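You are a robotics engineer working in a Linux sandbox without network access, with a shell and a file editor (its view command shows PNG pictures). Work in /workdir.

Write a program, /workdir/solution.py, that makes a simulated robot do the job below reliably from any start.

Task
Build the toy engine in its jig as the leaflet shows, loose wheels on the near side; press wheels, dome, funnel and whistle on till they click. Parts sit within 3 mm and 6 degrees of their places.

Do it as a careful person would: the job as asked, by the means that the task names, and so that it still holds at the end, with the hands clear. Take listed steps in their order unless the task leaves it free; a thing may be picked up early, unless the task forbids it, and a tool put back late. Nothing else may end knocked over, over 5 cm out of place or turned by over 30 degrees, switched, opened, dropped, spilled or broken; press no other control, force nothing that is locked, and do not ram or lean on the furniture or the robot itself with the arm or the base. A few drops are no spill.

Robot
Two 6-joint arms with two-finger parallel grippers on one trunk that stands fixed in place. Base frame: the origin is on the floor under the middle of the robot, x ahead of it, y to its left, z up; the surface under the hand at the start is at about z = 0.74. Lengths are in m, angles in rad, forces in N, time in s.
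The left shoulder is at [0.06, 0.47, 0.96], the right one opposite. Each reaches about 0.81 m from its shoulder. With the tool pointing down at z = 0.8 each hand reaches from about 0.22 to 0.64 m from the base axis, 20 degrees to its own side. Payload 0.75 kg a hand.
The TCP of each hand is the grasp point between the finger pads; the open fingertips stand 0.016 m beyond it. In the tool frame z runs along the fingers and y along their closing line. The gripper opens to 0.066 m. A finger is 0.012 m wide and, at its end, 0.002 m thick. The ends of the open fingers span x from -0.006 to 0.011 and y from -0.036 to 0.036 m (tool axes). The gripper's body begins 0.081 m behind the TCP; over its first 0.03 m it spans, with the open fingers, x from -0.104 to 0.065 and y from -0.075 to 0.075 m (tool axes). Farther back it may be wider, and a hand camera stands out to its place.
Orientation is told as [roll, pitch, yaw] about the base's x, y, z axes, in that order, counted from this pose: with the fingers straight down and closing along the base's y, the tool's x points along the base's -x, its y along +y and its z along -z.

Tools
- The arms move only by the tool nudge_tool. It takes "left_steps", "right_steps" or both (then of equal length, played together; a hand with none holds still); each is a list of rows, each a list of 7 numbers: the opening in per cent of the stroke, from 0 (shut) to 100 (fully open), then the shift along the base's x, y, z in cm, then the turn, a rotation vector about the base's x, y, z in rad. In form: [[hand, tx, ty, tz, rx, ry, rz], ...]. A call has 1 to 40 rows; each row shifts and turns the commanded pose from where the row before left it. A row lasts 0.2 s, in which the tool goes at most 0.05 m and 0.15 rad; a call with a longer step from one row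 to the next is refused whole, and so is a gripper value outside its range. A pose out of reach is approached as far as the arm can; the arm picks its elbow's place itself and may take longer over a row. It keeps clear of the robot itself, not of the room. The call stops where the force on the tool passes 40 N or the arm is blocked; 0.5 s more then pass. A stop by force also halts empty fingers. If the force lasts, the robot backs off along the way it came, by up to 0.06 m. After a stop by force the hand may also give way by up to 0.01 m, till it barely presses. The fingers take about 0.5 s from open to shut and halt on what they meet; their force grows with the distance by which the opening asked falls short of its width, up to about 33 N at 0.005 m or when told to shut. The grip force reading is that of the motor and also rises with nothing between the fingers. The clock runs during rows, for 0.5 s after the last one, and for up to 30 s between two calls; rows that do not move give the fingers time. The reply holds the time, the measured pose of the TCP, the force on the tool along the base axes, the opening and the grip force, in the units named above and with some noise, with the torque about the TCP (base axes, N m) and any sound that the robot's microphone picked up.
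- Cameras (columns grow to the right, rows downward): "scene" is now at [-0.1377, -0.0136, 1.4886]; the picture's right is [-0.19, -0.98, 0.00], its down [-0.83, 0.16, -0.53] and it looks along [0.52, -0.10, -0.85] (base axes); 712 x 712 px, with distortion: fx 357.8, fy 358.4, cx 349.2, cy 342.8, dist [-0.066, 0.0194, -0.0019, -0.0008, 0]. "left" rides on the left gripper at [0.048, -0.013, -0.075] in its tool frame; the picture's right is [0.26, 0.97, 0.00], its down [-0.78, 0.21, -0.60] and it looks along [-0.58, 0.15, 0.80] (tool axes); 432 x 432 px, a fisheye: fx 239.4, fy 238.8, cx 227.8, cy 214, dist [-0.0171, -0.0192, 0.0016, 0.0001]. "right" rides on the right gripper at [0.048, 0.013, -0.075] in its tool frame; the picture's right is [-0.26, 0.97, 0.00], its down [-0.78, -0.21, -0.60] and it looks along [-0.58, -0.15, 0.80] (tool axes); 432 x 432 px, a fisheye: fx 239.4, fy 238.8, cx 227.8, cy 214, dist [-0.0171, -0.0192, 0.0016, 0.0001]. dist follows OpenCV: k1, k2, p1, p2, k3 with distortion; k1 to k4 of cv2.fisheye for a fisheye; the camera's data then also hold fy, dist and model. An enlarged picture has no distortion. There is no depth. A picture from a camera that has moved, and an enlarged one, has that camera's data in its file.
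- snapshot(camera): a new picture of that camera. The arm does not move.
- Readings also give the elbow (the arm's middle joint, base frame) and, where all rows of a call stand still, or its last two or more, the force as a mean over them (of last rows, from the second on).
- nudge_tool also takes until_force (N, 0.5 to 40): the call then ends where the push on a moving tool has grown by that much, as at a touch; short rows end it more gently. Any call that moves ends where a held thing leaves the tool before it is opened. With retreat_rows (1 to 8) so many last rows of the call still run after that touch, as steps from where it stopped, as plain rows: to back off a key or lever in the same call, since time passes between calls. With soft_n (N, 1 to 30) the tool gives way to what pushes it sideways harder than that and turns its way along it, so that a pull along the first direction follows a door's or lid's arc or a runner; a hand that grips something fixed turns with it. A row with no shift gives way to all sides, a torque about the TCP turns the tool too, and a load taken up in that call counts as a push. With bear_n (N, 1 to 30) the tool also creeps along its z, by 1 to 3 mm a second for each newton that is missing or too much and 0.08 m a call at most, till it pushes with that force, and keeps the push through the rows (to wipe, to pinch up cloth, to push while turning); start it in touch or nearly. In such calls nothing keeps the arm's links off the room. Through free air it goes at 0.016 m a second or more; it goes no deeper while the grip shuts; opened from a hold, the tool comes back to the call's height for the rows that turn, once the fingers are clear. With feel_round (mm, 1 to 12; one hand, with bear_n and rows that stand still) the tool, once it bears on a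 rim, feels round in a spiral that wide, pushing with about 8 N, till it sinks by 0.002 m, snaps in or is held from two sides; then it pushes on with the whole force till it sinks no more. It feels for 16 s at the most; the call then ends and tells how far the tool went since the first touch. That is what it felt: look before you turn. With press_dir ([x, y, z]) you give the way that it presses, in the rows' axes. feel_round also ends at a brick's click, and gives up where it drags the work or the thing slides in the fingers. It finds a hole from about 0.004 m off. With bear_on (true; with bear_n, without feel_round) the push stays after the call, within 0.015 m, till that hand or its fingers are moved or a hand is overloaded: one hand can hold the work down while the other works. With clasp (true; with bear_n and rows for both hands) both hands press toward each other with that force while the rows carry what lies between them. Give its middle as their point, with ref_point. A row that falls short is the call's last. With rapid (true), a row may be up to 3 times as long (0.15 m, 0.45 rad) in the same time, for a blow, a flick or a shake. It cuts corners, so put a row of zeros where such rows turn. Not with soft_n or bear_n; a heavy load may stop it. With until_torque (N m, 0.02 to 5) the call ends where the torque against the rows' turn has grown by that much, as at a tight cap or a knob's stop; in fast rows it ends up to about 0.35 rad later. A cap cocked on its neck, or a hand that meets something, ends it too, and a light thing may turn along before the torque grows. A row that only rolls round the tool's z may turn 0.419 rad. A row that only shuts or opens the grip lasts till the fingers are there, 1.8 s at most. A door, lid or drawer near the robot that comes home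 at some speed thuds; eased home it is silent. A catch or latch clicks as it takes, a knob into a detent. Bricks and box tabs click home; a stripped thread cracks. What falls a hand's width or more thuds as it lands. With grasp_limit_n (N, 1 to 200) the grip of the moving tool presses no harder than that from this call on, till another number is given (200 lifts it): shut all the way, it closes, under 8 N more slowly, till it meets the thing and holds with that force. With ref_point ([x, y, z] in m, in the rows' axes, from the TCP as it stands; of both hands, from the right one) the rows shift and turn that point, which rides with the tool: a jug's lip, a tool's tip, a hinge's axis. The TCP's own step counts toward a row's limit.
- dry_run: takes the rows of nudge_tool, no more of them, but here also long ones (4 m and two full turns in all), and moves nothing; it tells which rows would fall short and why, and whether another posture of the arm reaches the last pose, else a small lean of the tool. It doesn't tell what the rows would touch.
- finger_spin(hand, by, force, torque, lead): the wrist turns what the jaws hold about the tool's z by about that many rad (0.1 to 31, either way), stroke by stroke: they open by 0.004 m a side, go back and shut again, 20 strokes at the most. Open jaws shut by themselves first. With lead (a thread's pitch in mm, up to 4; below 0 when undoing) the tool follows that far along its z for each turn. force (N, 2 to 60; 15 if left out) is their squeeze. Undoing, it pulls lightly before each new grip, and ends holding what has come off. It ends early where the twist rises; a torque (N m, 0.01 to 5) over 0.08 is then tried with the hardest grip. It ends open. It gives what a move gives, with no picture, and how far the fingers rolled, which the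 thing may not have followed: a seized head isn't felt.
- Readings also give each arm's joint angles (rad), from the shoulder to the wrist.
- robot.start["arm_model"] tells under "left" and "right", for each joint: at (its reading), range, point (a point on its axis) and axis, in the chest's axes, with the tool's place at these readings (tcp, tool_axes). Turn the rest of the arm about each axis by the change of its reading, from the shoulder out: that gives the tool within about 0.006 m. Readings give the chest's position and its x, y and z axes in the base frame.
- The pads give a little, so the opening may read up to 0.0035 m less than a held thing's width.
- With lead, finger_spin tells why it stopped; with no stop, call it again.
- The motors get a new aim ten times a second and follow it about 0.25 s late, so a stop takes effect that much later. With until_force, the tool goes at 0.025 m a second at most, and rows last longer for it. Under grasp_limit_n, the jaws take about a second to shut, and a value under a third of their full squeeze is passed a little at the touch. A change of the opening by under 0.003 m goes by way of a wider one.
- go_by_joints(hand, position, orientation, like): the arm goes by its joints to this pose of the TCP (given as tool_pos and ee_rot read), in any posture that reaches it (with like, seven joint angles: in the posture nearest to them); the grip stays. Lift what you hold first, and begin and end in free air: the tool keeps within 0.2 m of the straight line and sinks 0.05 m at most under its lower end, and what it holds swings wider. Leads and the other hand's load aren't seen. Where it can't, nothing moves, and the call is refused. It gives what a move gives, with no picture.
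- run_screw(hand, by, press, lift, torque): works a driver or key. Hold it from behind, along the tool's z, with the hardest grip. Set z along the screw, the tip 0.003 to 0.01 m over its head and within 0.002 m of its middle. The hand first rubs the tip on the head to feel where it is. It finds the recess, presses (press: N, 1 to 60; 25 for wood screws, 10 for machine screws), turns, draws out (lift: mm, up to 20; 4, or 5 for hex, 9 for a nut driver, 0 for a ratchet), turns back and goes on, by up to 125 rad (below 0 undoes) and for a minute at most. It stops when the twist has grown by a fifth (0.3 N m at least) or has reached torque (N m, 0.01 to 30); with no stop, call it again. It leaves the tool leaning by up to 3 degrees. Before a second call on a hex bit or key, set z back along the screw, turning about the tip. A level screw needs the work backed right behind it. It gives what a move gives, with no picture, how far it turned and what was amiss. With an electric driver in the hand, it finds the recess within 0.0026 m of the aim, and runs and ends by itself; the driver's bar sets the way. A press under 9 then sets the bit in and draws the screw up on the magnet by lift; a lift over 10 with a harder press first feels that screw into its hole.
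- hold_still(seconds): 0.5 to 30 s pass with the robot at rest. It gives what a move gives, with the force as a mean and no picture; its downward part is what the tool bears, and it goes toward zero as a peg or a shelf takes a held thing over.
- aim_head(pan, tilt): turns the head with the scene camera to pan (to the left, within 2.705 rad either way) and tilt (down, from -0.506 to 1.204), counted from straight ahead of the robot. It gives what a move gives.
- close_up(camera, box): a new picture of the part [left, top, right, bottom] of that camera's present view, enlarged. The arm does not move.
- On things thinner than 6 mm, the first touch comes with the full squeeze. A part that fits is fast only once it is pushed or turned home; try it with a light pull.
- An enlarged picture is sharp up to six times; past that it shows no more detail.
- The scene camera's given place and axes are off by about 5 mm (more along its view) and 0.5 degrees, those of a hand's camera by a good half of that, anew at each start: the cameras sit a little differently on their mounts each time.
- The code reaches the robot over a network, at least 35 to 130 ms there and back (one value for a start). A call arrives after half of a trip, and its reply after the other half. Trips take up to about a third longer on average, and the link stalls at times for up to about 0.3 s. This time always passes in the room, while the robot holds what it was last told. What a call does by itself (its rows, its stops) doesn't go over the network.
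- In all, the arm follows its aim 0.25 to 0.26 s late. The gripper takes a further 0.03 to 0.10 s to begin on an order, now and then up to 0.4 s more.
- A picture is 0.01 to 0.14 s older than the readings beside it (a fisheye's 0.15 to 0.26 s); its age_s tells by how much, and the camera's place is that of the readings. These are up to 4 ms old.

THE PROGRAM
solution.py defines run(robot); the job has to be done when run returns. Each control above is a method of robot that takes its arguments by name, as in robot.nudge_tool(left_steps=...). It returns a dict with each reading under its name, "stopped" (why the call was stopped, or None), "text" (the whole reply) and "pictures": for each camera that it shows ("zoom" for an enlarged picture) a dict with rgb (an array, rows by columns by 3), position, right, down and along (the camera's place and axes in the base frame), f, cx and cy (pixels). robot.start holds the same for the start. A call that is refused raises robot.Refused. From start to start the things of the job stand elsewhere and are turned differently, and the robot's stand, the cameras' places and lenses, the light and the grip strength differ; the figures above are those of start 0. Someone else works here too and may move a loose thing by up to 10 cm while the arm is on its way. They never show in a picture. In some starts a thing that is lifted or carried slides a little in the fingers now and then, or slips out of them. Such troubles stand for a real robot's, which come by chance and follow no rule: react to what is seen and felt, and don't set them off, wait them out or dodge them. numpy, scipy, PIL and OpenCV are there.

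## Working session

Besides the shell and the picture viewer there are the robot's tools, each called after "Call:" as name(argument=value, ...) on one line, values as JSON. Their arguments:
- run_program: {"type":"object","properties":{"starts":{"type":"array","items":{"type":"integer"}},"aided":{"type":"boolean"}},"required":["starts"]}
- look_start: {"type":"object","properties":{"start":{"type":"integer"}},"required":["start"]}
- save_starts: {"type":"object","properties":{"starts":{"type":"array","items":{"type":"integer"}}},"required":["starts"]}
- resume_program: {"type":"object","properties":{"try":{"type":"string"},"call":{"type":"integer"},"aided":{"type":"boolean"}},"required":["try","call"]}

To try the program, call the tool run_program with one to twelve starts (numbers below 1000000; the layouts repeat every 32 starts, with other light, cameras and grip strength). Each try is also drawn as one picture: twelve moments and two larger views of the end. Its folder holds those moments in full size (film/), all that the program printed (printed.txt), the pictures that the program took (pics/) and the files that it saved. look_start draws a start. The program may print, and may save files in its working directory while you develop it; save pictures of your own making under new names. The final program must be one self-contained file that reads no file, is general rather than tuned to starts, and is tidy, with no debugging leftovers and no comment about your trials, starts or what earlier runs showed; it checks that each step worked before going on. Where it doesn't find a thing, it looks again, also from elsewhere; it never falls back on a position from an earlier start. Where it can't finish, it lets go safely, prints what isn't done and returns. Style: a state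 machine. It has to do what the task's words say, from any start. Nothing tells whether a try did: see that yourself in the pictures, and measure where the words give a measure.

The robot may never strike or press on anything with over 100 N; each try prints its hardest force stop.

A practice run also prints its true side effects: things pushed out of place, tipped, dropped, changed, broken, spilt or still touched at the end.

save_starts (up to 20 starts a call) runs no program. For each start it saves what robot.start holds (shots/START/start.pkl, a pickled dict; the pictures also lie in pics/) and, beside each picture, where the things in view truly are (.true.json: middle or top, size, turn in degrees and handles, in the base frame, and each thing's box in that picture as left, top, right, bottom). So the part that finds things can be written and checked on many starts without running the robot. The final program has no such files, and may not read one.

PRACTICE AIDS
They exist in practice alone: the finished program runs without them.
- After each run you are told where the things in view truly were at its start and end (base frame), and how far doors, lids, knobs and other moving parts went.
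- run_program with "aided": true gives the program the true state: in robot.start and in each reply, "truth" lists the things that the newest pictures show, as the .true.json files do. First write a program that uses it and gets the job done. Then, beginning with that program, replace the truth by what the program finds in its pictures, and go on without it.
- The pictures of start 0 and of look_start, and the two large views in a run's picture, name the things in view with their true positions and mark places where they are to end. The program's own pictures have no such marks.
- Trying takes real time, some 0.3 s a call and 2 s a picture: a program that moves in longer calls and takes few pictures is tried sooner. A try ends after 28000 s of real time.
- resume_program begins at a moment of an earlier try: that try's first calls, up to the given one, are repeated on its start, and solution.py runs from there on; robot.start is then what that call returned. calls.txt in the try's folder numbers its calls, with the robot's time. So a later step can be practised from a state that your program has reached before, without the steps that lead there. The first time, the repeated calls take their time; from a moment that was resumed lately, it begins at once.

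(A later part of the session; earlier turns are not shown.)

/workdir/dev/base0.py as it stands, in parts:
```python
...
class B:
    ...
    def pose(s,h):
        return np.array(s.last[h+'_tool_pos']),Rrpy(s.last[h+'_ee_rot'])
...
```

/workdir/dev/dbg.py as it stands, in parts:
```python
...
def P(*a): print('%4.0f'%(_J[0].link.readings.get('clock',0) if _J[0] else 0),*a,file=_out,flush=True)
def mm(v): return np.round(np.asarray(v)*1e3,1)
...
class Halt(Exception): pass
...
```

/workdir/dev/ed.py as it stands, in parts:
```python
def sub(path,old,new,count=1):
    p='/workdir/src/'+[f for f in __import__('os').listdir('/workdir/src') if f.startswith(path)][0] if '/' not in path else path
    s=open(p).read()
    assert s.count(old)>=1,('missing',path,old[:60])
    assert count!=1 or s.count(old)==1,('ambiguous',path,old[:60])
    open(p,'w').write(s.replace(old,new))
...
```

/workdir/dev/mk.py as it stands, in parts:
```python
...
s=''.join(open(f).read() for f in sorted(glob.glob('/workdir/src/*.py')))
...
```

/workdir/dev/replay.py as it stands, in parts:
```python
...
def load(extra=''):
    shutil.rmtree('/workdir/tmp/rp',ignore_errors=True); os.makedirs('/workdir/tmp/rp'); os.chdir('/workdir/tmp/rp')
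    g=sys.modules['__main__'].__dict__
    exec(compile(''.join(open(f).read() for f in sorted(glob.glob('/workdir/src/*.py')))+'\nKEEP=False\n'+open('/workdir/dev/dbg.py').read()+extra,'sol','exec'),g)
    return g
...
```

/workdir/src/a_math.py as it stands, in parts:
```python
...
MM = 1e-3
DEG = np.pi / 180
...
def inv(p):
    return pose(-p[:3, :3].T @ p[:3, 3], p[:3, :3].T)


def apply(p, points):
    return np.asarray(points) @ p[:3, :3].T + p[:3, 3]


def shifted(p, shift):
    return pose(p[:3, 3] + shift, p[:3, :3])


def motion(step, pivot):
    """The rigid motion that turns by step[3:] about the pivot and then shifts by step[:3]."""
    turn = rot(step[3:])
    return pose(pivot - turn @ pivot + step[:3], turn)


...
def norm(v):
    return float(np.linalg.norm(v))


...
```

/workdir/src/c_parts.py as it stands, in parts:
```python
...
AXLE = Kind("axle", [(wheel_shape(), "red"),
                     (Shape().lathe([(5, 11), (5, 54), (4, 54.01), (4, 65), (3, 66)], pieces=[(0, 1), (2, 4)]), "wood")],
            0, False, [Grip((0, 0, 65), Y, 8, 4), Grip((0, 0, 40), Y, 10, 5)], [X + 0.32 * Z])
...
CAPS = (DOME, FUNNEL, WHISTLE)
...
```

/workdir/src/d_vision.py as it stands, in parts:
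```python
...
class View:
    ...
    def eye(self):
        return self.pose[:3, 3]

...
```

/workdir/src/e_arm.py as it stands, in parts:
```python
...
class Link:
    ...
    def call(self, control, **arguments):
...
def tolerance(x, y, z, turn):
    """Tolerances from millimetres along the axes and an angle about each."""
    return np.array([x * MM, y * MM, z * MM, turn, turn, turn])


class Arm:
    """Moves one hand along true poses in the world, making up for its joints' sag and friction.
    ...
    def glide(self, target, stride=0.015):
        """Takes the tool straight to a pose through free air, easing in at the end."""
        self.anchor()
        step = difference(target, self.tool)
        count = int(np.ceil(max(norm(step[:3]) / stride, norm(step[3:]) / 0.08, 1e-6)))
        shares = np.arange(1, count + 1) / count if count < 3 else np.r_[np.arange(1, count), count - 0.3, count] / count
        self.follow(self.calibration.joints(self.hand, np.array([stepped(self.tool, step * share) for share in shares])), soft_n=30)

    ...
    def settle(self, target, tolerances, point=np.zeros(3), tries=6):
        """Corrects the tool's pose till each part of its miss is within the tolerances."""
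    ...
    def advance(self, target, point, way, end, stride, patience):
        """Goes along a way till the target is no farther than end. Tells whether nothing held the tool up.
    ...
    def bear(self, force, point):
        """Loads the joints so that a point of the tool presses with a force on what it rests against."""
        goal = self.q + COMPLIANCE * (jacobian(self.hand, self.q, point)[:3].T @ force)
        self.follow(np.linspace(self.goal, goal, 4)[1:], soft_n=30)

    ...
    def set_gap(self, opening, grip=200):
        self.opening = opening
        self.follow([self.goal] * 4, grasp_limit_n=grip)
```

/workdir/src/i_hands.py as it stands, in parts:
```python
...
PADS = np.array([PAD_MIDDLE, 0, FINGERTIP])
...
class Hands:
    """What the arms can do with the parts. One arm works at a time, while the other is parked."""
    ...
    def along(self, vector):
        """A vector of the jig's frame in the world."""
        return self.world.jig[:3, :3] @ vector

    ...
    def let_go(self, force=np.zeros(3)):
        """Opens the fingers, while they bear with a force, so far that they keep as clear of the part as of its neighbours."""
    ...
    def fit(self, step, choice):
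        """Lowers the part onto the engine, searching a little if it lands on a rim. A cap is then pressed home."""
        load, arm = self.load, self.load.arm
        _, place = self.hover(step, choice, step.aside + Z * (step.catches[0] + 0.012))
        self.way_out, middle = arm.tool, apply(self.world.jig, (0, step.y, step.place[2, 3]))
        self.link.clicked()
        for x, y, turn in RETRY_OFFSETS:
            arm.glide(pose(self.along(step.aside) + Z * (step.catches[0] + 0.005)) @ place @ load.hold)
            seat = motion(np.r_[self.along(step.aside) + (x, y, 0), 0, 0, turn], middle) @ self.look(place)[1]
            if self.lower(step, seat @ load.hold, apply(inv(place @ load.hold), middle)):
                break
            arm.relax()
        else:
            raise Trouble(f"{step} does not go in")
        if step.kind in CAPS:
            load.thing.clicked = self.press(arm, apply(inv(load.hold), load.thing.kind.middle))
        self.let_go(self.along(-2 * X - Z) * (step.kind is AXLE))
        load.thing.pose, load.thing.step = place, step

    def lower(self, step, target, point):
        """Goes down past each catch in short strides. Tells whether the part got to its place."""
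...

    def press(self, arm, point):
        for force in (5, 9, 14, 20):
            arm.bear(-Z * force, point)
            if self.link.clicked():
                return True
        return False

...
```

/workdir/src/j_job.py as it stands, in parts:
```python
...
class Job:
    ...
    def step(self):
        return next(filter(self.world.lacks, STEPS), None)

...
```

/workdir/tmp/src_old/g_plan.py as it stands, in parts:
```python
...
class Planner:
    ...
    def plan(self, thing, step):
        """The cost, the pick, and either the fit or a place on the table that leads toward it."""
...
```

```bash
cd /workdir; cat src/g_plan.py
```

```text
# ----------------------------------------------------------------------------- planning

PARKING = {hand: pose((0.25, side * 0.55, 1.12), DOWN) for hand, side in zip(HANDS, (1, -1))}
LEANS = (0, 12, 24, 30, 36, 45, 54, 63, 78, 90, 102, 117, 126, 135, 145, 160, 180)
BACK = pose(-Z * 0.03)
LIFT = 0.04
FOREARM_CLUSTER = Cluster([Body(Shape().box((-35, 35), (-35, 35), (-300, 0)), np.eye(4))])


def hand_bodies(tool, gap):
    return finger_bodies(tool, gap) + [Body(PALM, tool)]


@functools.cache
def hand_cluster(gap_in_mm):
    return Cluster(hand_bodies(np.eye(4), gap_in_mm * MM))


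@functools.cache
def finger_cluster(side):
    return Cluster([Body(FINGERS[side], np.eye(4))])


@functools.cache
def part_cluster(kind):
    return Cluster(kind.bodies(np.eye(4)))


HAND_CORNERS = hand_cluster(50).corners[ConvexHull(hand_cluster(50).corners).vertices]


class Grasp:
    """Where the hand is in a part's frame, how wide it is on its way there, and how wide once it lets go."""

    def __init__(self, tool, width, opening, lean=0.0, cost=0.0):
        self.tool, self.width, self.opening, self.lean, self.cost = tool, width, opening, lean, cost
        self.release = min(opening, max(width + 4 * MM, opening - 7 * MM))

    @property
    def sliding(self):
        """The same grasp where the table bears the part's weight."""
        return Grasp(self.tool, self.width, self.opening, self.lean)

    def slid(self, tool):
        return Grasp(tool, self.width, self.opening, self.lean, self.cost)


def grasp_at(kind, grip, lean, skew=0.0, roll=0.0):
    """A grip taken with the hand leaning about the closing line; None unless just the pads touch the part."""
    part, across = part_cluster(kind), np.cross(grip.closing, Z)
    askew = rot(Z * skew) @ rot(across * roll)
    closing, along = askew @ grip.closing, askew @ rot(grip.closing * lean) @ -Z
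    turn = np.c_[np.cross(closing, along), closing, along]
    point = grip.point(lean) + Z * (len(grip.band) - 1) * grip.width / 2 * abs(np.tan(roll))
    tool = pose(point - turn @ (PAD_MIDDLE, 0, FINGERTIP - grip.depth), turn)

    def clear(gap, back):
        return part.clearance(hand_cluster(round(gap / MM)), tool @ pose(-Z * back), 0.01) > 1.4 * MM

    def touches(side):
        return part.clearance(finger_cluster(side), shifted(tool, Z * 2 * MM) @ pose(Y * side * (grip.width / 2 - 3 * MM)), 0.01) < 0

    openings = np.minimum(grip.width + np.array([11, 18, 25]) * MM, FULL_GAP)
    opening = next((gap for gap in openings if all(clear(gap - 2 * MM, back) for back in (0, 0.008, 0.018, 0.03))), None)
    if opening and (all(map(touches, FINGERS)) if skew or roll else clear(grip.width + 4 * MM, 0)):
        return Grasp(tool, grip.width, opening, lean, grip.cost + 3 * np.hypot(skew, roll))


@functools.cache
def grasps_of(kind):
    leans = {side * lean for lean in LEANS for side in (1, -1) if lean < (110 if kind.flips else 180)} | {0 if kind.flips else 180}
    rolls = (0, 18 * DEG, -18 * DEG) if kind in (BOILER, SMOKEBOX) else (0,)
    return list(filter(None, (grasp_at(kind, grip, lean * DEG, 0, roll) for grip in kind.grips for lean in sorted(leans) for roll in rolls
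                              if not roll or grip.closing is Y)))


@functools.cache
def askew_grasps_of(kind):
    """Grasps that are not square to the part's faces: good enough to fetch it from the edge of the reach."""
    skews, rolls = ((0, 9, -9), (0, 5.5, -5.5)) if kind is PLATE else ((0, 14, -14, 26, -26), (0, 10, -10, 24, -24))
    angles = itertools.product((24, -24, 36, -36, 45, -45, 54, -54), skews[:1 if kind.round else None], rolls)
    return list(filter(None, (grasp_at(kind, grip, *np.radians(turns)) for turns in angles for grip in kind.grips
                              if 0 < np.hypot(*turns[1:]) < 30)))


def strain(q):
    """A cost for postures near the joints' limits or with a stretched elbow; infinite out of reach."""
    room = np.minimum(q - JOINT_RANGE[0], JOINT_RANGE[1] - q) - (0.12, 0.025, 0.27, 0.12, 0.1, 0.12)
    cost = (np.maximum(0, 1 - room / (0.3, 0.12, 0.5, 0.8, 0.35, 0.6)) ** 2) @ (1, 1, 4, 1, 1.5, 1)
    return np.where((room > 0).all(-1), cost + 0.05 * np.abs(q[..., 5]), np.inf)


def lean_costs(tools):
    """A cost for a leaning hand; infinite where it lies nearly flat or touches the table."""
    lean = np.arccos(np.clip(-tools[..., 2, 2], -1, 1))
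    height = (tools[..., 2, :3] @ HAND_CORNERS.T).min(-1) + tools[..., 2, 3] - TABLE
    return np.where((lean < 72 * DEG) & (height > 1.1 * MM), (lean / 0.8) ** 2, np.inf)


def posture_costs(arm, tools, lift):
    """What poses of the hand cost on a bare table, if it also has to get to where the lift takes it."""
    costs = lean_costs(tools)
    possible = np.isfinite(costs)
    costs[possible] += np.maximum(strain(arm.reach(tools[possible])), 0.5 * strain(arm.reach(pose(lift) @ tools[possible])))
    return costs


class Choice:
    """A pose of a part at which an arm can hold it with a grasp."""

    def __init__(self, cost, arm, grasp, place):
        self.cost, self.arm, self.grasp, self.place = cost, arm, grasp, place
        self.tool = place @ grasp.tool


class Options:
    """The ways to hold a part at one of some poses, by pairs of an arm and a grasp.

    Each pair has a cheap lower bound on its cost; its clearance is only worked out when asked for."""

    def __init__(self, planner, pairs, places, lift, fitting):
        self.planner, self.pairs, self.places, self.lift, self.fitting = planner, pairs, places, lift, fitting
        self.costs = np.array([[grasp.cost / 2] * len(places) for _, grasp in pairs])
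        for arm in planner.arms:
            if own := [k for k, pair in enumerate(pairs) if pair[0] is arm]:
                self.costs[own] += posture_costs(arm, places @ np.array([[pairs[k][1].tool] for k in own]), lift)
        self.bounds, self.choices = self.costs.min(1), {}

    def sweep(self, choice):
        """The hand's gap and its poses at the part, on its way back, and on its way in from the side."""
        tools = [choice.tool, choice.tool @ BACK] + ([] if self.lift[2] else [shifted(choice.tool, self.lift)])
        return choice.grasp.release if self.fitting else choice.grasp.opening, tools

    def best(self, k):
        if k not in self.choices:
            (arm, grasp), best = self.pairs[k], Choice(np.inf, *self.pairs[k], self.places[0])
            for i in np.argsort(self.costs[k]):
                if self.costs[k, i] >= best.cost:
                    break
                choice = Choice(self.costs[k, i], arm, grasp, self.places[i])
                choice.cost += self.planner.crowding(arm, *self.sweep(choice))
                best = min(best, choice, key=lambda option: option.cost)
            self.choices[k] = best
        return self.choices[k]

    def ranked(self, count, extra=0.0):
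        """The best few choices, each with its cost plus the extra one of its pair."""
        found, extra = [], np.broadcast_to(extra, self.bounds.shape)
        for k in np.argsort(self.bounds + extra):
            if self.bounds[k] + extra[k] >= (found[count - 1][0] if len(found) >= count else np.inf):
                break
            if np.isfinite(self.best(k).cost):
                found = sorted(found + [(self.best(k).cost + extra[k], k)])
        return [self.best(k) for _, k in found[:count]]

    def least(self):
        return min([choice.cost for choice in self.ranked(1)], default=np.inf)

    def takes(self, kind, rest):
        """The best few choices with which the part could be set down in a rest."""
        tools = pose(Z * TABLE) @ rest @ kind.symmetries @ np.array([[grasp.tool] for _, grasp in self.pairs])
        return self.ranked(10, lean_costs(tools).min(1))


class Plan:
    """A part is to be picked and then fitted for a step, or slid against a part that is to be raked out, or else set down."""

    def __init__(self, cost, thing, pick, put, step=None, raked=None):
        self.cost, self.thing, self.pick, self.put, self.step, self.raked = cost, thing, pick, put, step, raked


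def cheapest(options):
    return min((option for option in options if option and np.isfinite(option.cost)), key=lambda option: option.cost, default=None)


class Planner:
    """Chooses grasps, places and ways among some bodies that stand on the table."""

    def __init__(self, world, arms, bodies):
        self.world, self.arms, self.obstacles = world, arms, Cluster(bodies)

    def clearance(self, arm, cluster, q, limit):
        """How far the hand and the forearm keep from things, and how high the hand's lowest point is."""
        tool = arm.calibration.tool(arm.hand, q)
        forearm = pose(tool[:3, 3] - tool[:3, 2] * HAND_LENGTH, about_z(q[0]) @ about_y(q[1] + q[2]))
        room = self.obstacles.clearance(cluster, tool, limit)
        if forearm[2, 3] < TABLE + 0.3:
            room = min(room, self.obstacles.clearance(FOREARM_CLUSTER, forearm, limit))
        return room, (cluster.corners @ tool[2, :3]).min() + tool[2, 3] - TABLE

    def crowding(self, arm, gap, tools):
        """What it costs that things come near the hand in these poses; infinite if they touch."""
        room = 0.01
        for q in arm.reach(np.array(tools)):
            room = self.clearance(arm, hand_cluster(round(gap / MM)), q, room)[0] if np.isfinite(q).all() else 0
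            if room < 0.8 * MM:
                return np.inf
        return 3 * (1 - room / 0.01) ** 3

    def picks(self, kind, place, pairs=None):
        return Options(self, pairs or list(itertools.product(self.arms, grasps_of(kind))), place @ kind.symmetries, Z * LIFT, False)

    def fetches(self, thing):
        """The picks for setting a part down elsewhere: square ones, or askew ones if there is no other way."""
        picks = self.picks(thing.kind, thing.pose)
        if picks.least() > 6 and (askew := askew_grasps_of(thing.kind)):
            return self.picks(thing.kind, thing.pose, picks.pairs + list(itertools.product(self.arms, askew)))
        return picks

    def fits(self, step, pairs=None):
        pairs = pairs or list(itertools.product(self.arms, grasps_of(step.kind)))
        places = pose(Z * step.short) @ self.world.jig @ step.place @ step.kind.symmetries
        options = Options(self, pairs, places, step.entry * (step.catches[0] + 0.012 - step.short), True)
        if step.kind is WHEEL:
            options.bounds += [0 if 20 * DEG < grasp.lean < 40 * DEG else np.inf for _, grasp in pairs]
        return options

    def spots(self, kind, rest):
        """Poses at which a part can be set down clear of everything else, and what their crowding costs."""
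        grid = self.world.jig[:3, 3] + np.mgrid[-0.2:0.2:0.02, -0.45:0.46:0.025, 0:1].reshape(3, -1).T
        radius = np.linalg.norm(apply(rest, kind.corners)[:, :2], axis=1).max()
        room = np.min([self.obstacles.distances(grid + Z * height) for height in (0.004, 0.11)], axis=0) - radius
        turns = [pose(rotation=rot(Z * yaw)) @ rest for yaw in np.arange(12) * np.pi / 6]
        turns = turns[:1] if kind.round and abs(rest[2, 2]) > 0.99 else turns
        free = np.flatnonzero((room > (-0.07 if kind is PLATE else 0.018)) & (grid[:, 0] > 0.25))
        free = free[::len(free) * len(turns) // 2500 + 1]
        return (np.array([pose(grid[k]) @ turn for k in free for turn in turns]).reshape(-1, 4, 4),
                np.repeat(2 * (1 - room[free].clip(0, 0.07) / 0.07) ** 2, len(turns)))

    def relay(self, thing, takes, onward, rest):
        """A plan that sets the part down in a rest with one of the takes, where one of the onward choices gets at it."""
        kind, legs = thing.kind, [takes] + ([onward] if onward else [])
        spots, crowding = self.spots(kind, rest)
        if not takes or not len(spots):
            return None
        places = spots[:, None] @ kind.symmetries
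        bounds = [np.array([end.cost + posture_costs(end.arm, places @ end.grasp.tool, Z * LIFT).min(1) for end in leg]) for leg in legs]
        totals, best = crowding + sum(bound.min(0) for bound in bounds), None
        roomy = (k for k in np.argsort(totals) if np.isfinite(totals[k]) and self.room(kind, spots[k]) > 0.014)
        for k in itertools.islice(roomy, 50):
            if best and totals[k] > best.cost - 0.1:
                break
            ways = [cheapest(Plan(leg[i].cost + at.cost, thing, leg[i], at) for i in np.argsort(bound[:, k])[:2]
                             for at in self.picks(kind, spots[k], [(leg[i].arm, leg[i].grasp)]).ranked(1))
                    for leg, bound in zip(legs, bounds)]
            if all(ways):
                best = cheapest([best, Plan(crowding[k] + sum(way.cost for way in ways), thing, ways[0].pick, ways[0].put)])
        return best

    def direct(self, thing, puts, step=None):
        """The best plan that puts the part in place with the grasp that picks it."""
        picks, best = self.picks(thing.kind, thing.pose), None
        for k in np.argsort(picks.bounds + puts.bounds):
            if picks.bounds[k] + puts.bounds[k] >= (best.cost if best else np.inf):
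                break
            if np.isfinite(picks.best(k).cost):
                best = cheapest([best, Plan(picks.best(k).cost + puts.best(k).cost, thing, picks.best(k), puts.best(k), step)])
        return best

    def room(self, kind, place):
        return self.obstacles.clearance(part_cluster(kind), place, 0.02)

    def strokes(self, plate, start, thing, margin):
        """Plans that slide the footplate lengthwise from a pose, so that its end pushes a part to where it can be picked."""
        ahead = apply(inv(start), thing.middle)
        direction, pairs = start[:3, 0] * np.sign(ahead[0]), [(arm, grasp.sliding) for arm in self.arms for grasp in grasps_of(PLATE)]
        gap = ((apply(thing.pose, thing.kind.corners) - start[:3, 3]) @ direction).min() - PLATE.corners[:, 0].max()
        shorter = np.inf
        for push in np.arange(0.04, 0.25, 0.025) if abs(ahead[1]) < 0.024 and -2 * MM < gap < 0.08 else ():
            moved, stroke = shifted(thing.pose, direction * push), direction * (gap + push)
            if min(self.room(PLATE, start), self.room(PLATE, shifted(start, stroke))) < margin or self.room(thing.kind, moved) < 2 * MM:
                return
            ends = Options(self, pairs, shifted(start, stroke) @ PLATE.symmetries, -stroke, False).ranked(1)
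            if not ends:
                return
            end, fetch = ends[0], self.picks(thing.kind, moved).least()
            yield Plan(end.cost + 0.7 * fetch + 0.3 * min(shorter, 8) + 40 * abs(ahead[1]), plate,
                       Choice(end.cost, end.arm, end.grasp, shifted(end.place, -stroke)), end, raked=thing)
            shorter = fetch

    def detour(self, thing, puts):
        """The best plan that sets the part down on the way to its place, upright if one move can do that."""
        kind, picks, onward = thing.kind, self.fetches(thing), puts.ranked(6)
        rests = kind.rests[:1] + [rest for rest in kind.rests[1:] if not thing.upright and abs(rest[2, 2] - thing.pose[2, 2]) > 0.5]
        for targets, rest in itertools.product((onward, []), rests) if onward else ():
            if relay := self.relay(thing, picks.takes(kind, rest), targets, rest):
                relay.cost += 2 + 3 * thing.relays + (0 if targets else 20)
                return relay
        return None

    def pinches(self, step):
        """The best way to pinch a wheelset: one fingertip on top of the far wheel, the other at the near hub."""
        choices = []
        for arm, lean, side in itertools.product(self.arms, np.arange(-35, 36, 5) * DEG, (1, -1)):
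            turn = rot(X * lean) @ rot(-Y * 19.5 * DEG) @ rot(Z * side * np.pi / 2) @ DOWN
            tip = np.array([PAD_MIDDLE, np.sign(turn[0, 1]) * FULL_GAP / 2, FINGERTIP])
            tread = self.world.jig @ pose((0.025, step.y, AXLE_HEIGHT * MM), rot(X * lean)) @ pose(Z * 0.022)
            tool = pose(tread[:3, 3] - self.world.jig[:3, :3] @ turn @ tip, self.world.jig[:3, :3] @ turn)
            cost = posture_costs(arm, tool[None], tread[:3, 2] * 0.03)[0] + (lean / 0.6) ** 2
            if np.isfinite(cost):
                cost += self.crowding(arm, FULL_GAP, [tool, shifted(tool, tread[:3, 2] * 0.025)])
                choices.append(Choice(cost, arm, Grasp(inv(tread) @ tool, FULL_GAP, FULL_GAP), tread))
        return cheapest(choices)

    def raised(self, arm, cluster, q, level):
        """The posture in which the hand's lowest point is up at a level, drawn in as far as the reach needs."""
        tool = arm.calibration.tool(arm.hand, q)
        lift = Z * max(0, level - self.clearance(arm, cluster, q, 0)[1])
        inward = unit((SHOULDERS[arm.hand] - tool[:3, 3] + tool[:3, 2] * HAND_LENGTH) * (1, 1, 0))
        options = arm.reach(np.array([shifted(tool, lift + inward * pull) for pull in np.arange(0, 0.25, 0.01)]))
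        return next((option for option in options if option[2] > min(q[2], 0.55)), q + (0, -2 * lift[2], 0, 0, 0, 0))

    def route(self, arm, cluster, goal, margin):
        """Postures that lead the hand to the goal over everything in between."""
        ends = [(arm.calibration.tool(arm.hand, q)[:3, 3], self.clearance(arm, cluster, q, margin)[0]) for q in (arm.q, goal)]

        def shortfall(q):
            place = arm.calibration.tool(arm.hand, q)[:3, 3]
            room, height = self.clearance(arm, cluster, q, margin)
            return min([margin] + [room + 0.2 * norm(place - end) for end, room in ends]) - min(room, height + 0.01) - 2 * MM

        routes = []
        for level in (0.085, 0.13, 0.18, 0.23, 0.29):
            knots = [arm.q] + [self.raised(arm, cluster, q, level) for q in (arm.q, goal)] + [goal]
            path = [q for a, b in zip(knots, knots[1:]) for q in np.linspace(a, b, int(norm((b - a) * (5, 5, 4, 2, 2, 1)) / 0.15) + 2)]
            routes.append((max(map(shortfall, path)), knots[1:]))
            if routes[-1][0] <= 0:
                break
        return min(routes, key=lambda route: route[0])[1]


def first(plans):
    return next(filter(None, plans), None)


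def plan_step(world, arms, step):
    """The next thing to do for a step: fit a part, bring one into reach, or clear away what is in the way."""
    planners = {thing: Planner(world, arms, world.bodies(thing)) for thing in world.loose_things() if thing.kind is step.kind}
    best = cheapest(planner.direct(thing, planner.fits(step), step) for thing, planner in planners.items())
    for thing, planner in planners.items():
        if not best or best.cost > planner.picks(thing.kind, thing.pose).least() + planner.fits(step).least() + 3:
            best = cheapest([best, planner.detour(thing, planner.fits(step))])
    bare = Planner(world, arms, world.fixtures() + world.engine())
    for thing, planner in planners.items():
        for options in (lambda among: among.fits(step), lambda among: among.fetches(thing))[:1 if best else 2]:
            free = options(bare)
            if options(planner).least() > free.least() + 2.5:
                gap, tools = free.sweep(free.ranked(1)[0])
                if plan := plan_clearing(world, arms, [thing], [body for tool in tools for body in hand_bodies(tool, gap)]):
                    return plan
    return best or first(plan_raking(world, arms, thing) for thing in planners)


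def in_the_way(world, spared, sweep):
    """The loose parts that some bodies would touch."""
    cluster = Cluster(sweep)
    return [thing for thing in world.loose_things() if thing not in spared
            and cluster.clearance(part_cluster(thing.kind), thing.pose, 0.01) < 4 * MM]


def plan_clearing(world, arms, spared, sweep):
    """A plan that takes a loose part out of the way of some bodies."""
    shadow = [Body(body.shape, shifted(body.pose, -Z * drop)) for body in sweep for drop in (0, 0.04)]
    return first(plan_removal(world, arms, thing, shadow) for thing in in_the_way(world, spared, sweep) if thing.relays < 3)


def plan_removal(world, arms, thing, shunned=(), takes=None):
    """A plan that sets a part down where it is in nobody's way and can be picked when its turn comes."""
    picks, step = Planner(world, arms, world.bodies(thing)).fetches(thing), last_step(thing.kind)
    onward = Planner(world, arms, world.fixtures() + world.engine_before(step)).fits(step).ranked(6)
    apron = [Body(APRON, world.jig)] if any(map(world.lacks, STEPS[:6])) else []
    later = Planner(world, arms, world.bodies(thing) + world.engine_before(step) + apron + list(shunned))
    return first(later.relay(thing, takes or picks.takes(thing.kind, rest), targets, rest) for rest in thing.kind.rests for targets in (onward, []))


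def plan_raking(world, arms, thing):
    """The next thing to do so that the footplate pushes a part out of where no hand gets at it."""
    plate = first(other for other in world.loose_things() if other.kind is PLATE and other is not thing and other.upright)
    if not plate or thing.relays > 3:
        return None
    bare = Planner(world, arms, world.fixtures() + world.engine())
    stuck = [other for other in world.loose_things() if other is thing or bare.fetches(other).least() > 8]
    crowded = Planner(world, arms, world.fixtures() + world.engine() + [body for other in stuck for body in other.bodies])
    plans = [(plan.cost - 3, True, plan) for plan in bare.strokes(plate, plate.pose, thing, 2 * MM)]
    for side, turn, aside in itertools.product((1, -1), np.arange(-36, 37, 12) * DEG, (0, 0.016, -0.016)):
        line = pose(np.r_[thing.middle[:2], TABLE], rot(Z * (side * np.pi / 2 + turn)))
        starts = (line @ pose((-back, aside, 0)) for back in np.arange(0.14, 0.24, 0.01))
        if (start := next((start for start in starts if crowded.room(PLATE, start) > 0.008), None)) is not None:
            plans += [(plan.cost, False, plan) for plan in bare.strokes(plate, start, thing, 0.007)]
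    ranking = []
    for cost, ready, plan in sorted((row for row in plans if np.isfinite(row[0])), key=lambda row: row[0])[:40]:
        strokes = np.linspace(0, plan.put.place[:3, 3] - plan.pick.place[:3, 3], 5)
        sweep = [body for stroke in strokes for body in hand_bodies(shifted(plan.pick.tool, stroke), FULL_GAP)
                 + PLATE.bodies(shifted(plan.pick.place, stroke)) + thing.kind.bodies(shifted(thing.pose, stroke))]
        blockers = in_the_way(world, stuck + [plate], sweep)
        ranking.append((cost + 1.5 * len(blockers), ready, plan, sweep if blockers else None))
    planner = Planner(world, arms, world.bodies(plate))
    return first(plan_clearing(world, arms, stuck + [plate], sweep) if sweep else plan if ready
                 else first(way(plate, planner.picks(PLATE, plan.pick.place)) for way in (planner.direct, planner.detour))
                 for _, ready, plan, sweep in sorted(ranking, key=lambda row: row[0])[:12])


def plan_ahead(world, arms, step):
    """A plan that fetches a part from where the growing engine would shut it in, while the footplate is still at hand."""
    now = Planner(world, arms, world.fixtures() + world.engine())
    for thing in world.loose_things():
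        if thing.kind is not step.kind and thing.relays < 3:
            later = Planner(world, arms, world.fixtures() + world.engine_before(last_step(thing.kind))).picks(thing.kind, thing.pose).least()
            if later > 2 and later > min(now.picks(thing.kind, thing.pose).least() + 2, 8):
                plan = plan_removal(world, arms, thing) if later > 8 or not thing.relays else None
                if plan := plan or later > 8 and step.kind is PLATE and plan_raking(world, arms, thing):
                    return plan
    return None
```

```bash
cd /workdir; cat dev/dbg.py dev/mk.py dev/x1.py dev/log.sh dev/sum.sh dev/ed.py; ls runs | tail -30
```

```text
import pickle,time,sys,traceback,os,io
from PIL import Image
np.set_printoptions(precision=2,suppress=True,linewidth=200)
_out=open('o.txt','w'); _n=[0]; _J=[None]; _calls=[0]; _t0=time.time()
def P(*a): print('%4.0f'%(_J[0].link.readings.get('clock',0) if _J[0] else 0),*a,file=_out,flush=True)
def mm(v): return np.round(np.asarray(v)*1e3,1)
_vi=View.__init__
def _view(self,p): _vi(self,p); self.rgb=np.asarray(p['rgb']); self.picture=p; _n[0]+=1; self.number=_n[0]
View.__init__=_view
_mi=Match.__init__; _last=[None]
def _match(self,views,bodies,hiders,pivot,spread,plain=False):
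    _mi(self,views,bodies,hiders,pivot,spread,plain); v=views[0]; _last[0]=self
    if v.fingers:
        o=Outline(v,bodies,hiders,self.motion); v.drawn=getattr(v,'drawn',[])+[(v.project(apply(self.motion,o.points)),o.rim,self.score)]
        s=648/v.rgb.shape[1]; im=cv2.resize(v.rgb,None,fx=s,fy=s,interpolation=cv2.INTER_CUBIC)
        for k,(uv,rim,sc) in enumerate(v.drawn[-4:]):
            col=[(0,255,0),(255,0,255),(0,255,255),(255,255,0)][k%4]
            for u,w in uv: cv2.circle(im,(int(((u+.5)*s-.5)*16),int(((w+.5)*s-.5)*16)),11,col,-1,cv2.LINE_AA,4)
            cv2.putText(im,'%.2f'%sc,(5,60+20*k),0,.6,col,2)
        Image.fromarray(im).save('v%03d.jpg'%v.number,quality=85)
Match.__init__=_match
def wrapm(cls,name,after):
    f=getattr(cls,name)
    def g(self,*a,**k):
        pre=after.__defaults__[0](self,*a,**k) if after.__defaults__ else None
        r=f(self,*a,**k); after(self,r,a,k,*([pre] if after.__defaults__ else [])); return r
    setattr(cls,name,g)
def sc(): m=_last[0]; return 'v%d %.2f/%d'%(m.views[0].number,m.score,m.count)
wrapm(Eyes,'sight_engine',lambda s,r,a,k: P('  engine',sc(),'none' if r is None else mm(apply(r,s.world.jig[:3,3]+Z*.07)-s.world.jig[:3,3]-Z*.07)))
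wrapm(Eyes,'locate',lambda s,r,a,k,pre=lambda s,v,t,*a:t.pose: P('  locate',a[1].kind.name,sc(),r,mm(difference(a[1].pose,pre))))
wrapm(Eyes,'sight_held',lambda s,r,a,k,pre=lambda s,v,l:l.hold: P('  held',sc(),r,mm(difference(inv(a[1].hold),inv(pre))),'gap',mm(a[1].arm.gap)))
wrapm(Eyes,'sight_axle',lambda s,r,a,k: P('  axle',sc(),r,'tip',mm(apply(inv(s.world.jig)@a[1].pose,Z*.066)),'tilt %.1f'%np.degrees(np.arcsin(a[1].pose[2,2]))))
wrapm(Eyes,'sight_through_wheel',lambda s,r,a,k: P('  bore',sc(),r,'tip in wheel',mm(apply(inv(a[0].place)@a[1].pose,Z*.066)),'in jig',mm(apply(inv(s.world.jig)@a[1].pose,Z*.066))))
wrapm(Eyes,'search',lambda s,r,a,k: P('  search v%d'%a[0].number,[(t.kind.name,mm(t.middle).round()) for t in r]))
wrapm(Eyes,'survey',lambda s,r,a,k: (P('  survey missing',[x.name for x in s.world.missing()],'fallen',[(t.kind.name,mm(t.middle).round()) for t in s.world.loose_things() if not t.upright]),
   os.path.exists('world.pkl') or pickle.dump((s.world.jig,s.world.leaflet,[(t.kind.name,t.pose) for t in s.world.things]),open('world.pkl','wb'))))
wrapm(Arm,'advance',lambda s,r,a,k,pre=lambda *a:_calls[0]: _calls[0]>pre and P('  adv',r,'n',_calls[0]-pre,'end',mm(a[3]),'miss',mm(s.miss(a[0],a[1])),'lag',mm(s.tool[:3,3]-s.calibration.tool(s.hand,s.goal)[:3,3])))
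wrapm(Arm,'settle',lambda s,r,a,k,pre=lambda *a,**k:_calls[0]: P('  settle n',_calls[0]-pre,mm(s.miss(a[0],a[2]))))
wrapm(Arm,'bear',lambda s,r,a,k,pre=lambda s,f,p:apply(s.tool,p): norm(a[0])>0 and P('  bear',a[0],'moved',mm(apply(s.tool,a[1])-pre),'F',s.link.readings[s.hand+'_force']))
wrapm(Arm,'set_gap',lambda s,r,a,k: P('  gap',mm(a[0]),'->',mm(s.gap)))
_lc=Link.call
def _call(self,control,**a):
    try: r=_lc(self,control,**a)
    finally: _calls[0]+=1
    if KEEP:
        rec=dict(r,pictures={c:dict(p,rgb=cv2.imencode('.png',np.asarray(p['rgb']))[1]) for c,p in (r.get('pictures') or {}).items()}); rec.pop('arm_model',0)
        with open('replies.pkl','ab') as f: pickle.dump((_calls[0],control,rec),f)
    extra=[l for l in r['text'].splitlines() if not l.startswith(('clock','left_','right_','chest','head','left joints allow','right joints allow'))]
    if control not in ('snapshot','close_up') and extra: P('  #%d'%_calls[0],control,' | '.join(extra)[:260])
    return r
Link.call=_call
_shared={}
def _refs():
    d={('kind',k.name):k for k in {s.kind for s in STEPS}}; d.update({('step',i):s for i,s in enumerate(STEPS)}); return d
class _Pk(pickle.Pickler):
    def persistent_id(s,o):
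        if o is s.robot: return 'robot'
        if isinstance(o,Kind): return ('kind',o.name)
        if isinstance(o,Step): return ('step',STEPS.index(o))
        if isinstance(o,type) and globals().get(o.__name__) is o and o.__module__==Job.__module__: return ('class',o.__name__)
def save(job,state):
    keep={k:job.link.readings.pop(k) for k in ('pictures','truth','arm_model') if k in job.link.readings}
    with open('s%04d.pkl'%_calls[0],'wb') as f: p=_Pk(f); p.robot=job.link.robot; p.dump((job,state,_calls[0],_n[0]))
    job.link.readings.update(keep)
def restore(robot,path):
    u=type('U',(pickle.Unpickler,),dict(persistent_load=lambda s,k: robot if k=='robot' else globals()[k[1]] if k[0]=='class' else _refs()[tuple(k)]))(open(path,'rb'))
    job,state,_calls[0],_n[0]=u.load(); job.link.readings.update(robot.start); _J[0]=job; return job,state
def lean(c): return round(np.degrees(np.arccos(-c.tool[2,2])))
def true(job,name='',near=None):
    t=job.link.readings.get('truth',[]); t=t.get('things',[]) if isinstance(t,dict) else t
    return [(x['name'][-8:],x['centre'],x.get('tilt'),x.get('yaw')) for x in t if name in x['name'] and (near is None or norm(np.array(x['centre'])-near)<.05)]
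_base=[0]; STOP=[lambda job,name:False]; HALT=[False]
class Halt(Exception): pass
def _state(name):
    f=getattr(Job,name)
    def g(self):
        _J[0]=self
        if name in ('choose','fit','press','recover','pick'): save(self,name)
        if STOP[0](self,name) or HALT[0] and name=='recover' and sum(self.setbacks.values())>=_base[0]+HALT[0]: raise Halt()
        P(name.upper(),'call',_calls[0],'real %.0f'%(time.time()-_t0)) if name!='choose' else 0
        t=time.time()
        try: r=f(self)
        except Trouble as e: P('TROUBLE',e); raise
        if name=='choose' and r==self.pick:
            p=self.plan; P(f'PLAN s{_calls[0]} [{self.step}] {p.thing.kind.name} at {mm(p.thing.middle[:2]).round()} {p.pick.arm.hand} lean {lean(p.pick)}>{lean(p.put)} w {mm(p.pick.grasp.width)} cost {p.pick.cost:.1f}+{p.put.cost:.1f}','FIT' if p.step else 'RAKE' if p.raked else f'to {mm(p.put.place[:2,3]).round()}','%.0fs'%(time.time()-t))
        return r
    setattr(Job,name,g)
for _s in [k for k,v in vars(Job).items() if callable(v) and v.__code__.co_argcount==1 and k not in('unpressed','unfinished')]: _state(_s)
RESUME=[None]
def run(robot):
    try:
        if RESUME[0]: job,state=restore(robot,RESUME[0]); state=getattr(job,state); _base[0]=sum(job.setbacks.values())
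        else: job=Job(robot); state=job.start
        job.run(state)
    except Halt: P('HALT')
    except Exception: P(traceback.format_exc()); print('CRASH')
    P('END calls',_calls[0],'views',_n[0],'real %.0f'%(time.time()-_t0),'cpu %.0f'%time.process_time())
TRACE=[False]
def _tr(s,r,a,k):
    if TRACE[0] and k:
        J=inv(_J[0].world.jig); t=s.tool; g=s.calibration.tool(s.hand,s.goal); am=s.calibration.tool(s.hand,s.aim+sag_and_friction(s.hand,s.goal)[0])
        print('      f%d'%_calls[0],'pads',mm(apply(J@t,PADS)),'lag',mm(apply(t,PADS)-apply(g,PADS)),'dq',mm(s.q-s.goal).round(),'sides',s.sides.astype(int),'F',s.link.readings[s.hand+'_force'],'gap',mm(s.gap),file=_out,flush=True)
wrapm(Arm,'follow',_tr)
"""mk.py [halt] [keep] [stop=N] [resume=run/call] [x=file]"""
import sys,glob
a=dict((x.split('=',1)+[''])[:2] for x in sys.argv[1:])
s=''.join(open(f).read() for f in sorted(glob.glob('/workdir/src/*.py')))
if 'clean' not in a:
    s+='\nKEEP=%r\n'%('keep' in a)+open('/workdir/dev/dbg.py').read()
    if 'halt' in a: s+='HALT[0]=%s\n'%(a['halt'] or 1)
    if 'trace' in a: s+='TRACE[0]=True\n'
    if 'stop' in a: s+=f'STOP[0]=lambda job,name: name=="choose" and job.step is not None and STEPS.index(job.step)>={a["stop"]} and not job.unpressed()\n'
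    if 'resume' in a: r,c=a['resume'].split('/'); s+=f'RESUME[0]="/workdir/runs/{r}/s{int(c):04d}.pkl"\n'
    if 'x' in a: s+=open('/workdir/dev/'+a['x']).read()
open('/workdir/solution.py','w').write(s.rstrip('\n')+'\n'); compile(s,'solution.py','exec'); print(len(s.splitlines()),'lines')
def AX(): 
    j=_J[0]; p=apply(j.world.jig,(0,j.plan.step.y,.033)); t=[x for x in j.link.readings['truth'] if 'axle' in x['name']]
    x=min(t,key=lambda x:norm(np.array(x['centre'])[:2]-p[:2]-(.02,0))); return (round(x['centre'][0]*1e3),round(x['centre'][2]*1e3),x['tilt'])
def _let_go(s,force=0):
    arm=s.load.arm; rnd=np.random.default_rng(1); TRACE[0]=False; J=inv(s.world.jig); home=arm.tool
    pad=lambda: mm(apply(J@arm.tool,PADS))
    for n in range(24):
        k=n%4; F,g=[((5,3),0),((5,3),2),((4,2.5),1),((6,4),4)][k]; log=[AX(),pad()]
        for _ in range(3): arm.bear(s.along(-X*F[0]-Z*F[1]),PADS); log+=[pad()[::2]]
        log+=[AX()]; at=arm.tool
        if g: arm.set_gap(0,g); log+=[AX(),pad()[::2]]
        arm.set_gap(.02); a=AX(); P('RELEASE',k,*log,'>',a)
        if a[2]<80: raise Halt()
        t=shifted(home,s.along(-X*2.5*MM+Z*(-3*MM+.05*np.radians(90-a[2])))); arm.glide(shifted(t,Z*.004)); arm.settle(t,tolerance(.5,.6,.5,.02),PADS); arm.set_gap(0)
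        arm.glide(shifted(home,Z*.003)); arm.settle(shifted(home,rnd.uniform(-1,1,3)*(1,.3,.7)*MM),tolerance(.7,.6,.7,.02),PADS,3)
    raise Halt()
Hands.let_go=_let_go
plan_ahead=lambda *a:None
#!/bin/bash
# log.sh run [from-pattern] : compact log
grep -v '^      f' /workdir/runs/$1/o.txt | awk -v pat="${2:-PLAN}" '$0~pat{p=1} p' | sed 's/  */ /g; s/\[ /[/g' | cut -c1-${3:-170}
#!/bin/bash
for d in /workdir/runs/$1_start*; do echo "== $(basename $d): $(grep -c 'INSPECT' $d/o.txt) fits; $(grep 'END' $d/o.txt | sed 's/  */ /g')"; grep -E 'TROUBLE|Traceback|Error|engine is built' $d/o.txt | sed 's/  */ /g' | cut -c1-200 | head -${2:-8}; done
def sub(path,old,new,count=1):
    p='/workdir/src/'+[f for f in __import__('os').listdir('/workdir/src') if f.startswith(path)][0] if '/' not in path else path
    s=open(p).read()
    assert s.count(old)>=1,('missing',path,old[:60])
    assert count!=1 or s.count(old)==1,('ambiguous',path,old[:60])
    open(p,'w').write(s.replace(old,new))
def method(path,name,new,indent=4):
    """replaces (or with new='' removes) a def"""
    import re,os
    p='/workdir/src/'+[f for f in os.listdir('/workdir/src') if f.startswith(path)][0]
    s=open(p).read(); pad=' '*indent
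    m=list(re.finditer(r'^%sdef %s\(.*\n(?:(?:%s .*)?\n)*'%(pad,name,pad),s,flags=re.M)); assert len(m)==1,(name,len(m)); m=m[0]
    tail='\n'*(len(m.group())-len(m.group().rstrip('\n')))
    open(p,'w').write(s[:m.start()]+(new.strip('\n')+tail if new else '')+s[m.end():])
020_start5
021_start5
022_start5
023_start5
024_start5
025_start5
026_start5
027_start5
028_start5
029_start5
030_start11
030_start12
030_start13
030_start14
030_start15
031_start11
031_start5
032_start11
033_start11
033_start5
034_start11
034_start13
034_start2
034_start5
035_start11
035_start2
035_start5
036_start11
036_start13
036_start5
```

```bash
cd /workdir; cat > tmp/e.py <<'EOF'
import sys; sys.path.insert(0,'/workdir/dev')
from ed import *
sub('i','''        if step.kind in CAPS:
            load.thing.clicked = self.press(arm, apply(inv(load.hold), load.thing.kind.middle))
        self.let_go(self.along(-2 * X - Z) * (step.kind is AXLE))
''','''        if step.kind in CAPS:
            load.thing.clicked = self.press(arm, apply(inv(load.hold), load.thing.kind.middle))
        if step.kind is AXLE:
            self.rest_axle(seat @ load.hold)
        self.let_go(self.along(-2 * X) * (step.kind is AXLE))
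''')
sub('i','''    def press(self, arm, point):''','''    def rest_axle(self, level):
        """An axle only just balances in its slot: its wheel end is laid down first, and drawn against the chassis."""
        arm = self.load.arm
        dipped = motion(np.r_[0, 0, 0, self.along(Y) * 3.5 * DEG], apply(level, PADS)) @ level
        arm.glide(shifted(dipped, Z * 4 * MM))
        arm.settle(shifted(dipped, Z * 1.5 * MM), tolerance(1, 0.6, 0.5, 0.015), PADS, tries=3)
        arm.advance(shifted(dipped, Z * 1.5 * MM), PADS, self.along(-X), -9 * MM, 2 * MM, 5 * MM)

    def press(self, arm, point):''')
EOF
python3 tmp/e.py
cat > dev/x1.py <<'EOF'
def AX(): 
    j=_J[0]; p=apply(j.world.jig,(0,j.plan.step.y,.033)); t=[x for x in j.link.readings['truth'] if 'axle' in x['name']]
    if not t: return (0,0,90)
    x=min(t,key=lambda x:norm(np.array(x['centre'])[:2]-p[:2]-(.02,0))); return (round(x['centre'][0]*1e3),round(x['centre'][2]*1e3),x['tilt'])
_rest=Hands.rest_axle
def _rest_axle(s,level):
    arm=s.load.arm; rnd=np.random.default_rng(1); J=inv(s.world.jig)
    pad=lambda: mm(apply(J@arm.tool,PADS)-apply(J@level,PADS))[::2]
    _adv=Arm.advance
    def adv(a,*k): log.extend([AX(),pad()]); r=_adv(a,*k); log.extend(['|',AX(),pad()]); return r
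    for n in range(10):
        log=[]; dz=rnd.uniform(-.7,.7)*(n>0); Arm.advance=adv
        _rest(s,shifted(level,Z*dz*MM)); Arm.advance=_adv
        arm.bear(s.along(-2*X),PADS); log+=[AX(),pad()]
        arm.set_gap(.02); a=AX(); s.link.call('hold_still',seconds=3); b=AX(); P('RELEASE %.1f'%dz,*log,'>',a,b)
        if b[2]<80: raise Halt()
        t=shifted(level,s.along(-X*2.5*MM+Z*(.05*np.radians(90-b[2])))); arm.glide(shifted(t,Z*.004)); arm.settle(t,tolerance(.5,.6,.5,.02),PADS); arm.set_gap(0)
        arm.glide(shifted(level,Z*.005)); s.look()
        level=pose(s.along(X*2.5*MM))@PLACE[0]@s.load.hold
        arm.settle(shifted(level,Z*.003),tolerance(.7,.6,.7,.02),PADS,3)
    raise Halt()
Hands.rest_axle=_rest_axle
PLACE=[None]; _look=Hands.look
def look(s,seat=None):
    if seat is not None: look.seat=seat
    r=_look(s,getattr(look,'seat',np.eye(4))); PLACE[0]=r[1]; return r
Hands.look=look
plan_ahead=lambda *a:None
EOF
python3 dev/mk.py halt=2 stop=3 x=x1.py
```

```text
2372 lines
```

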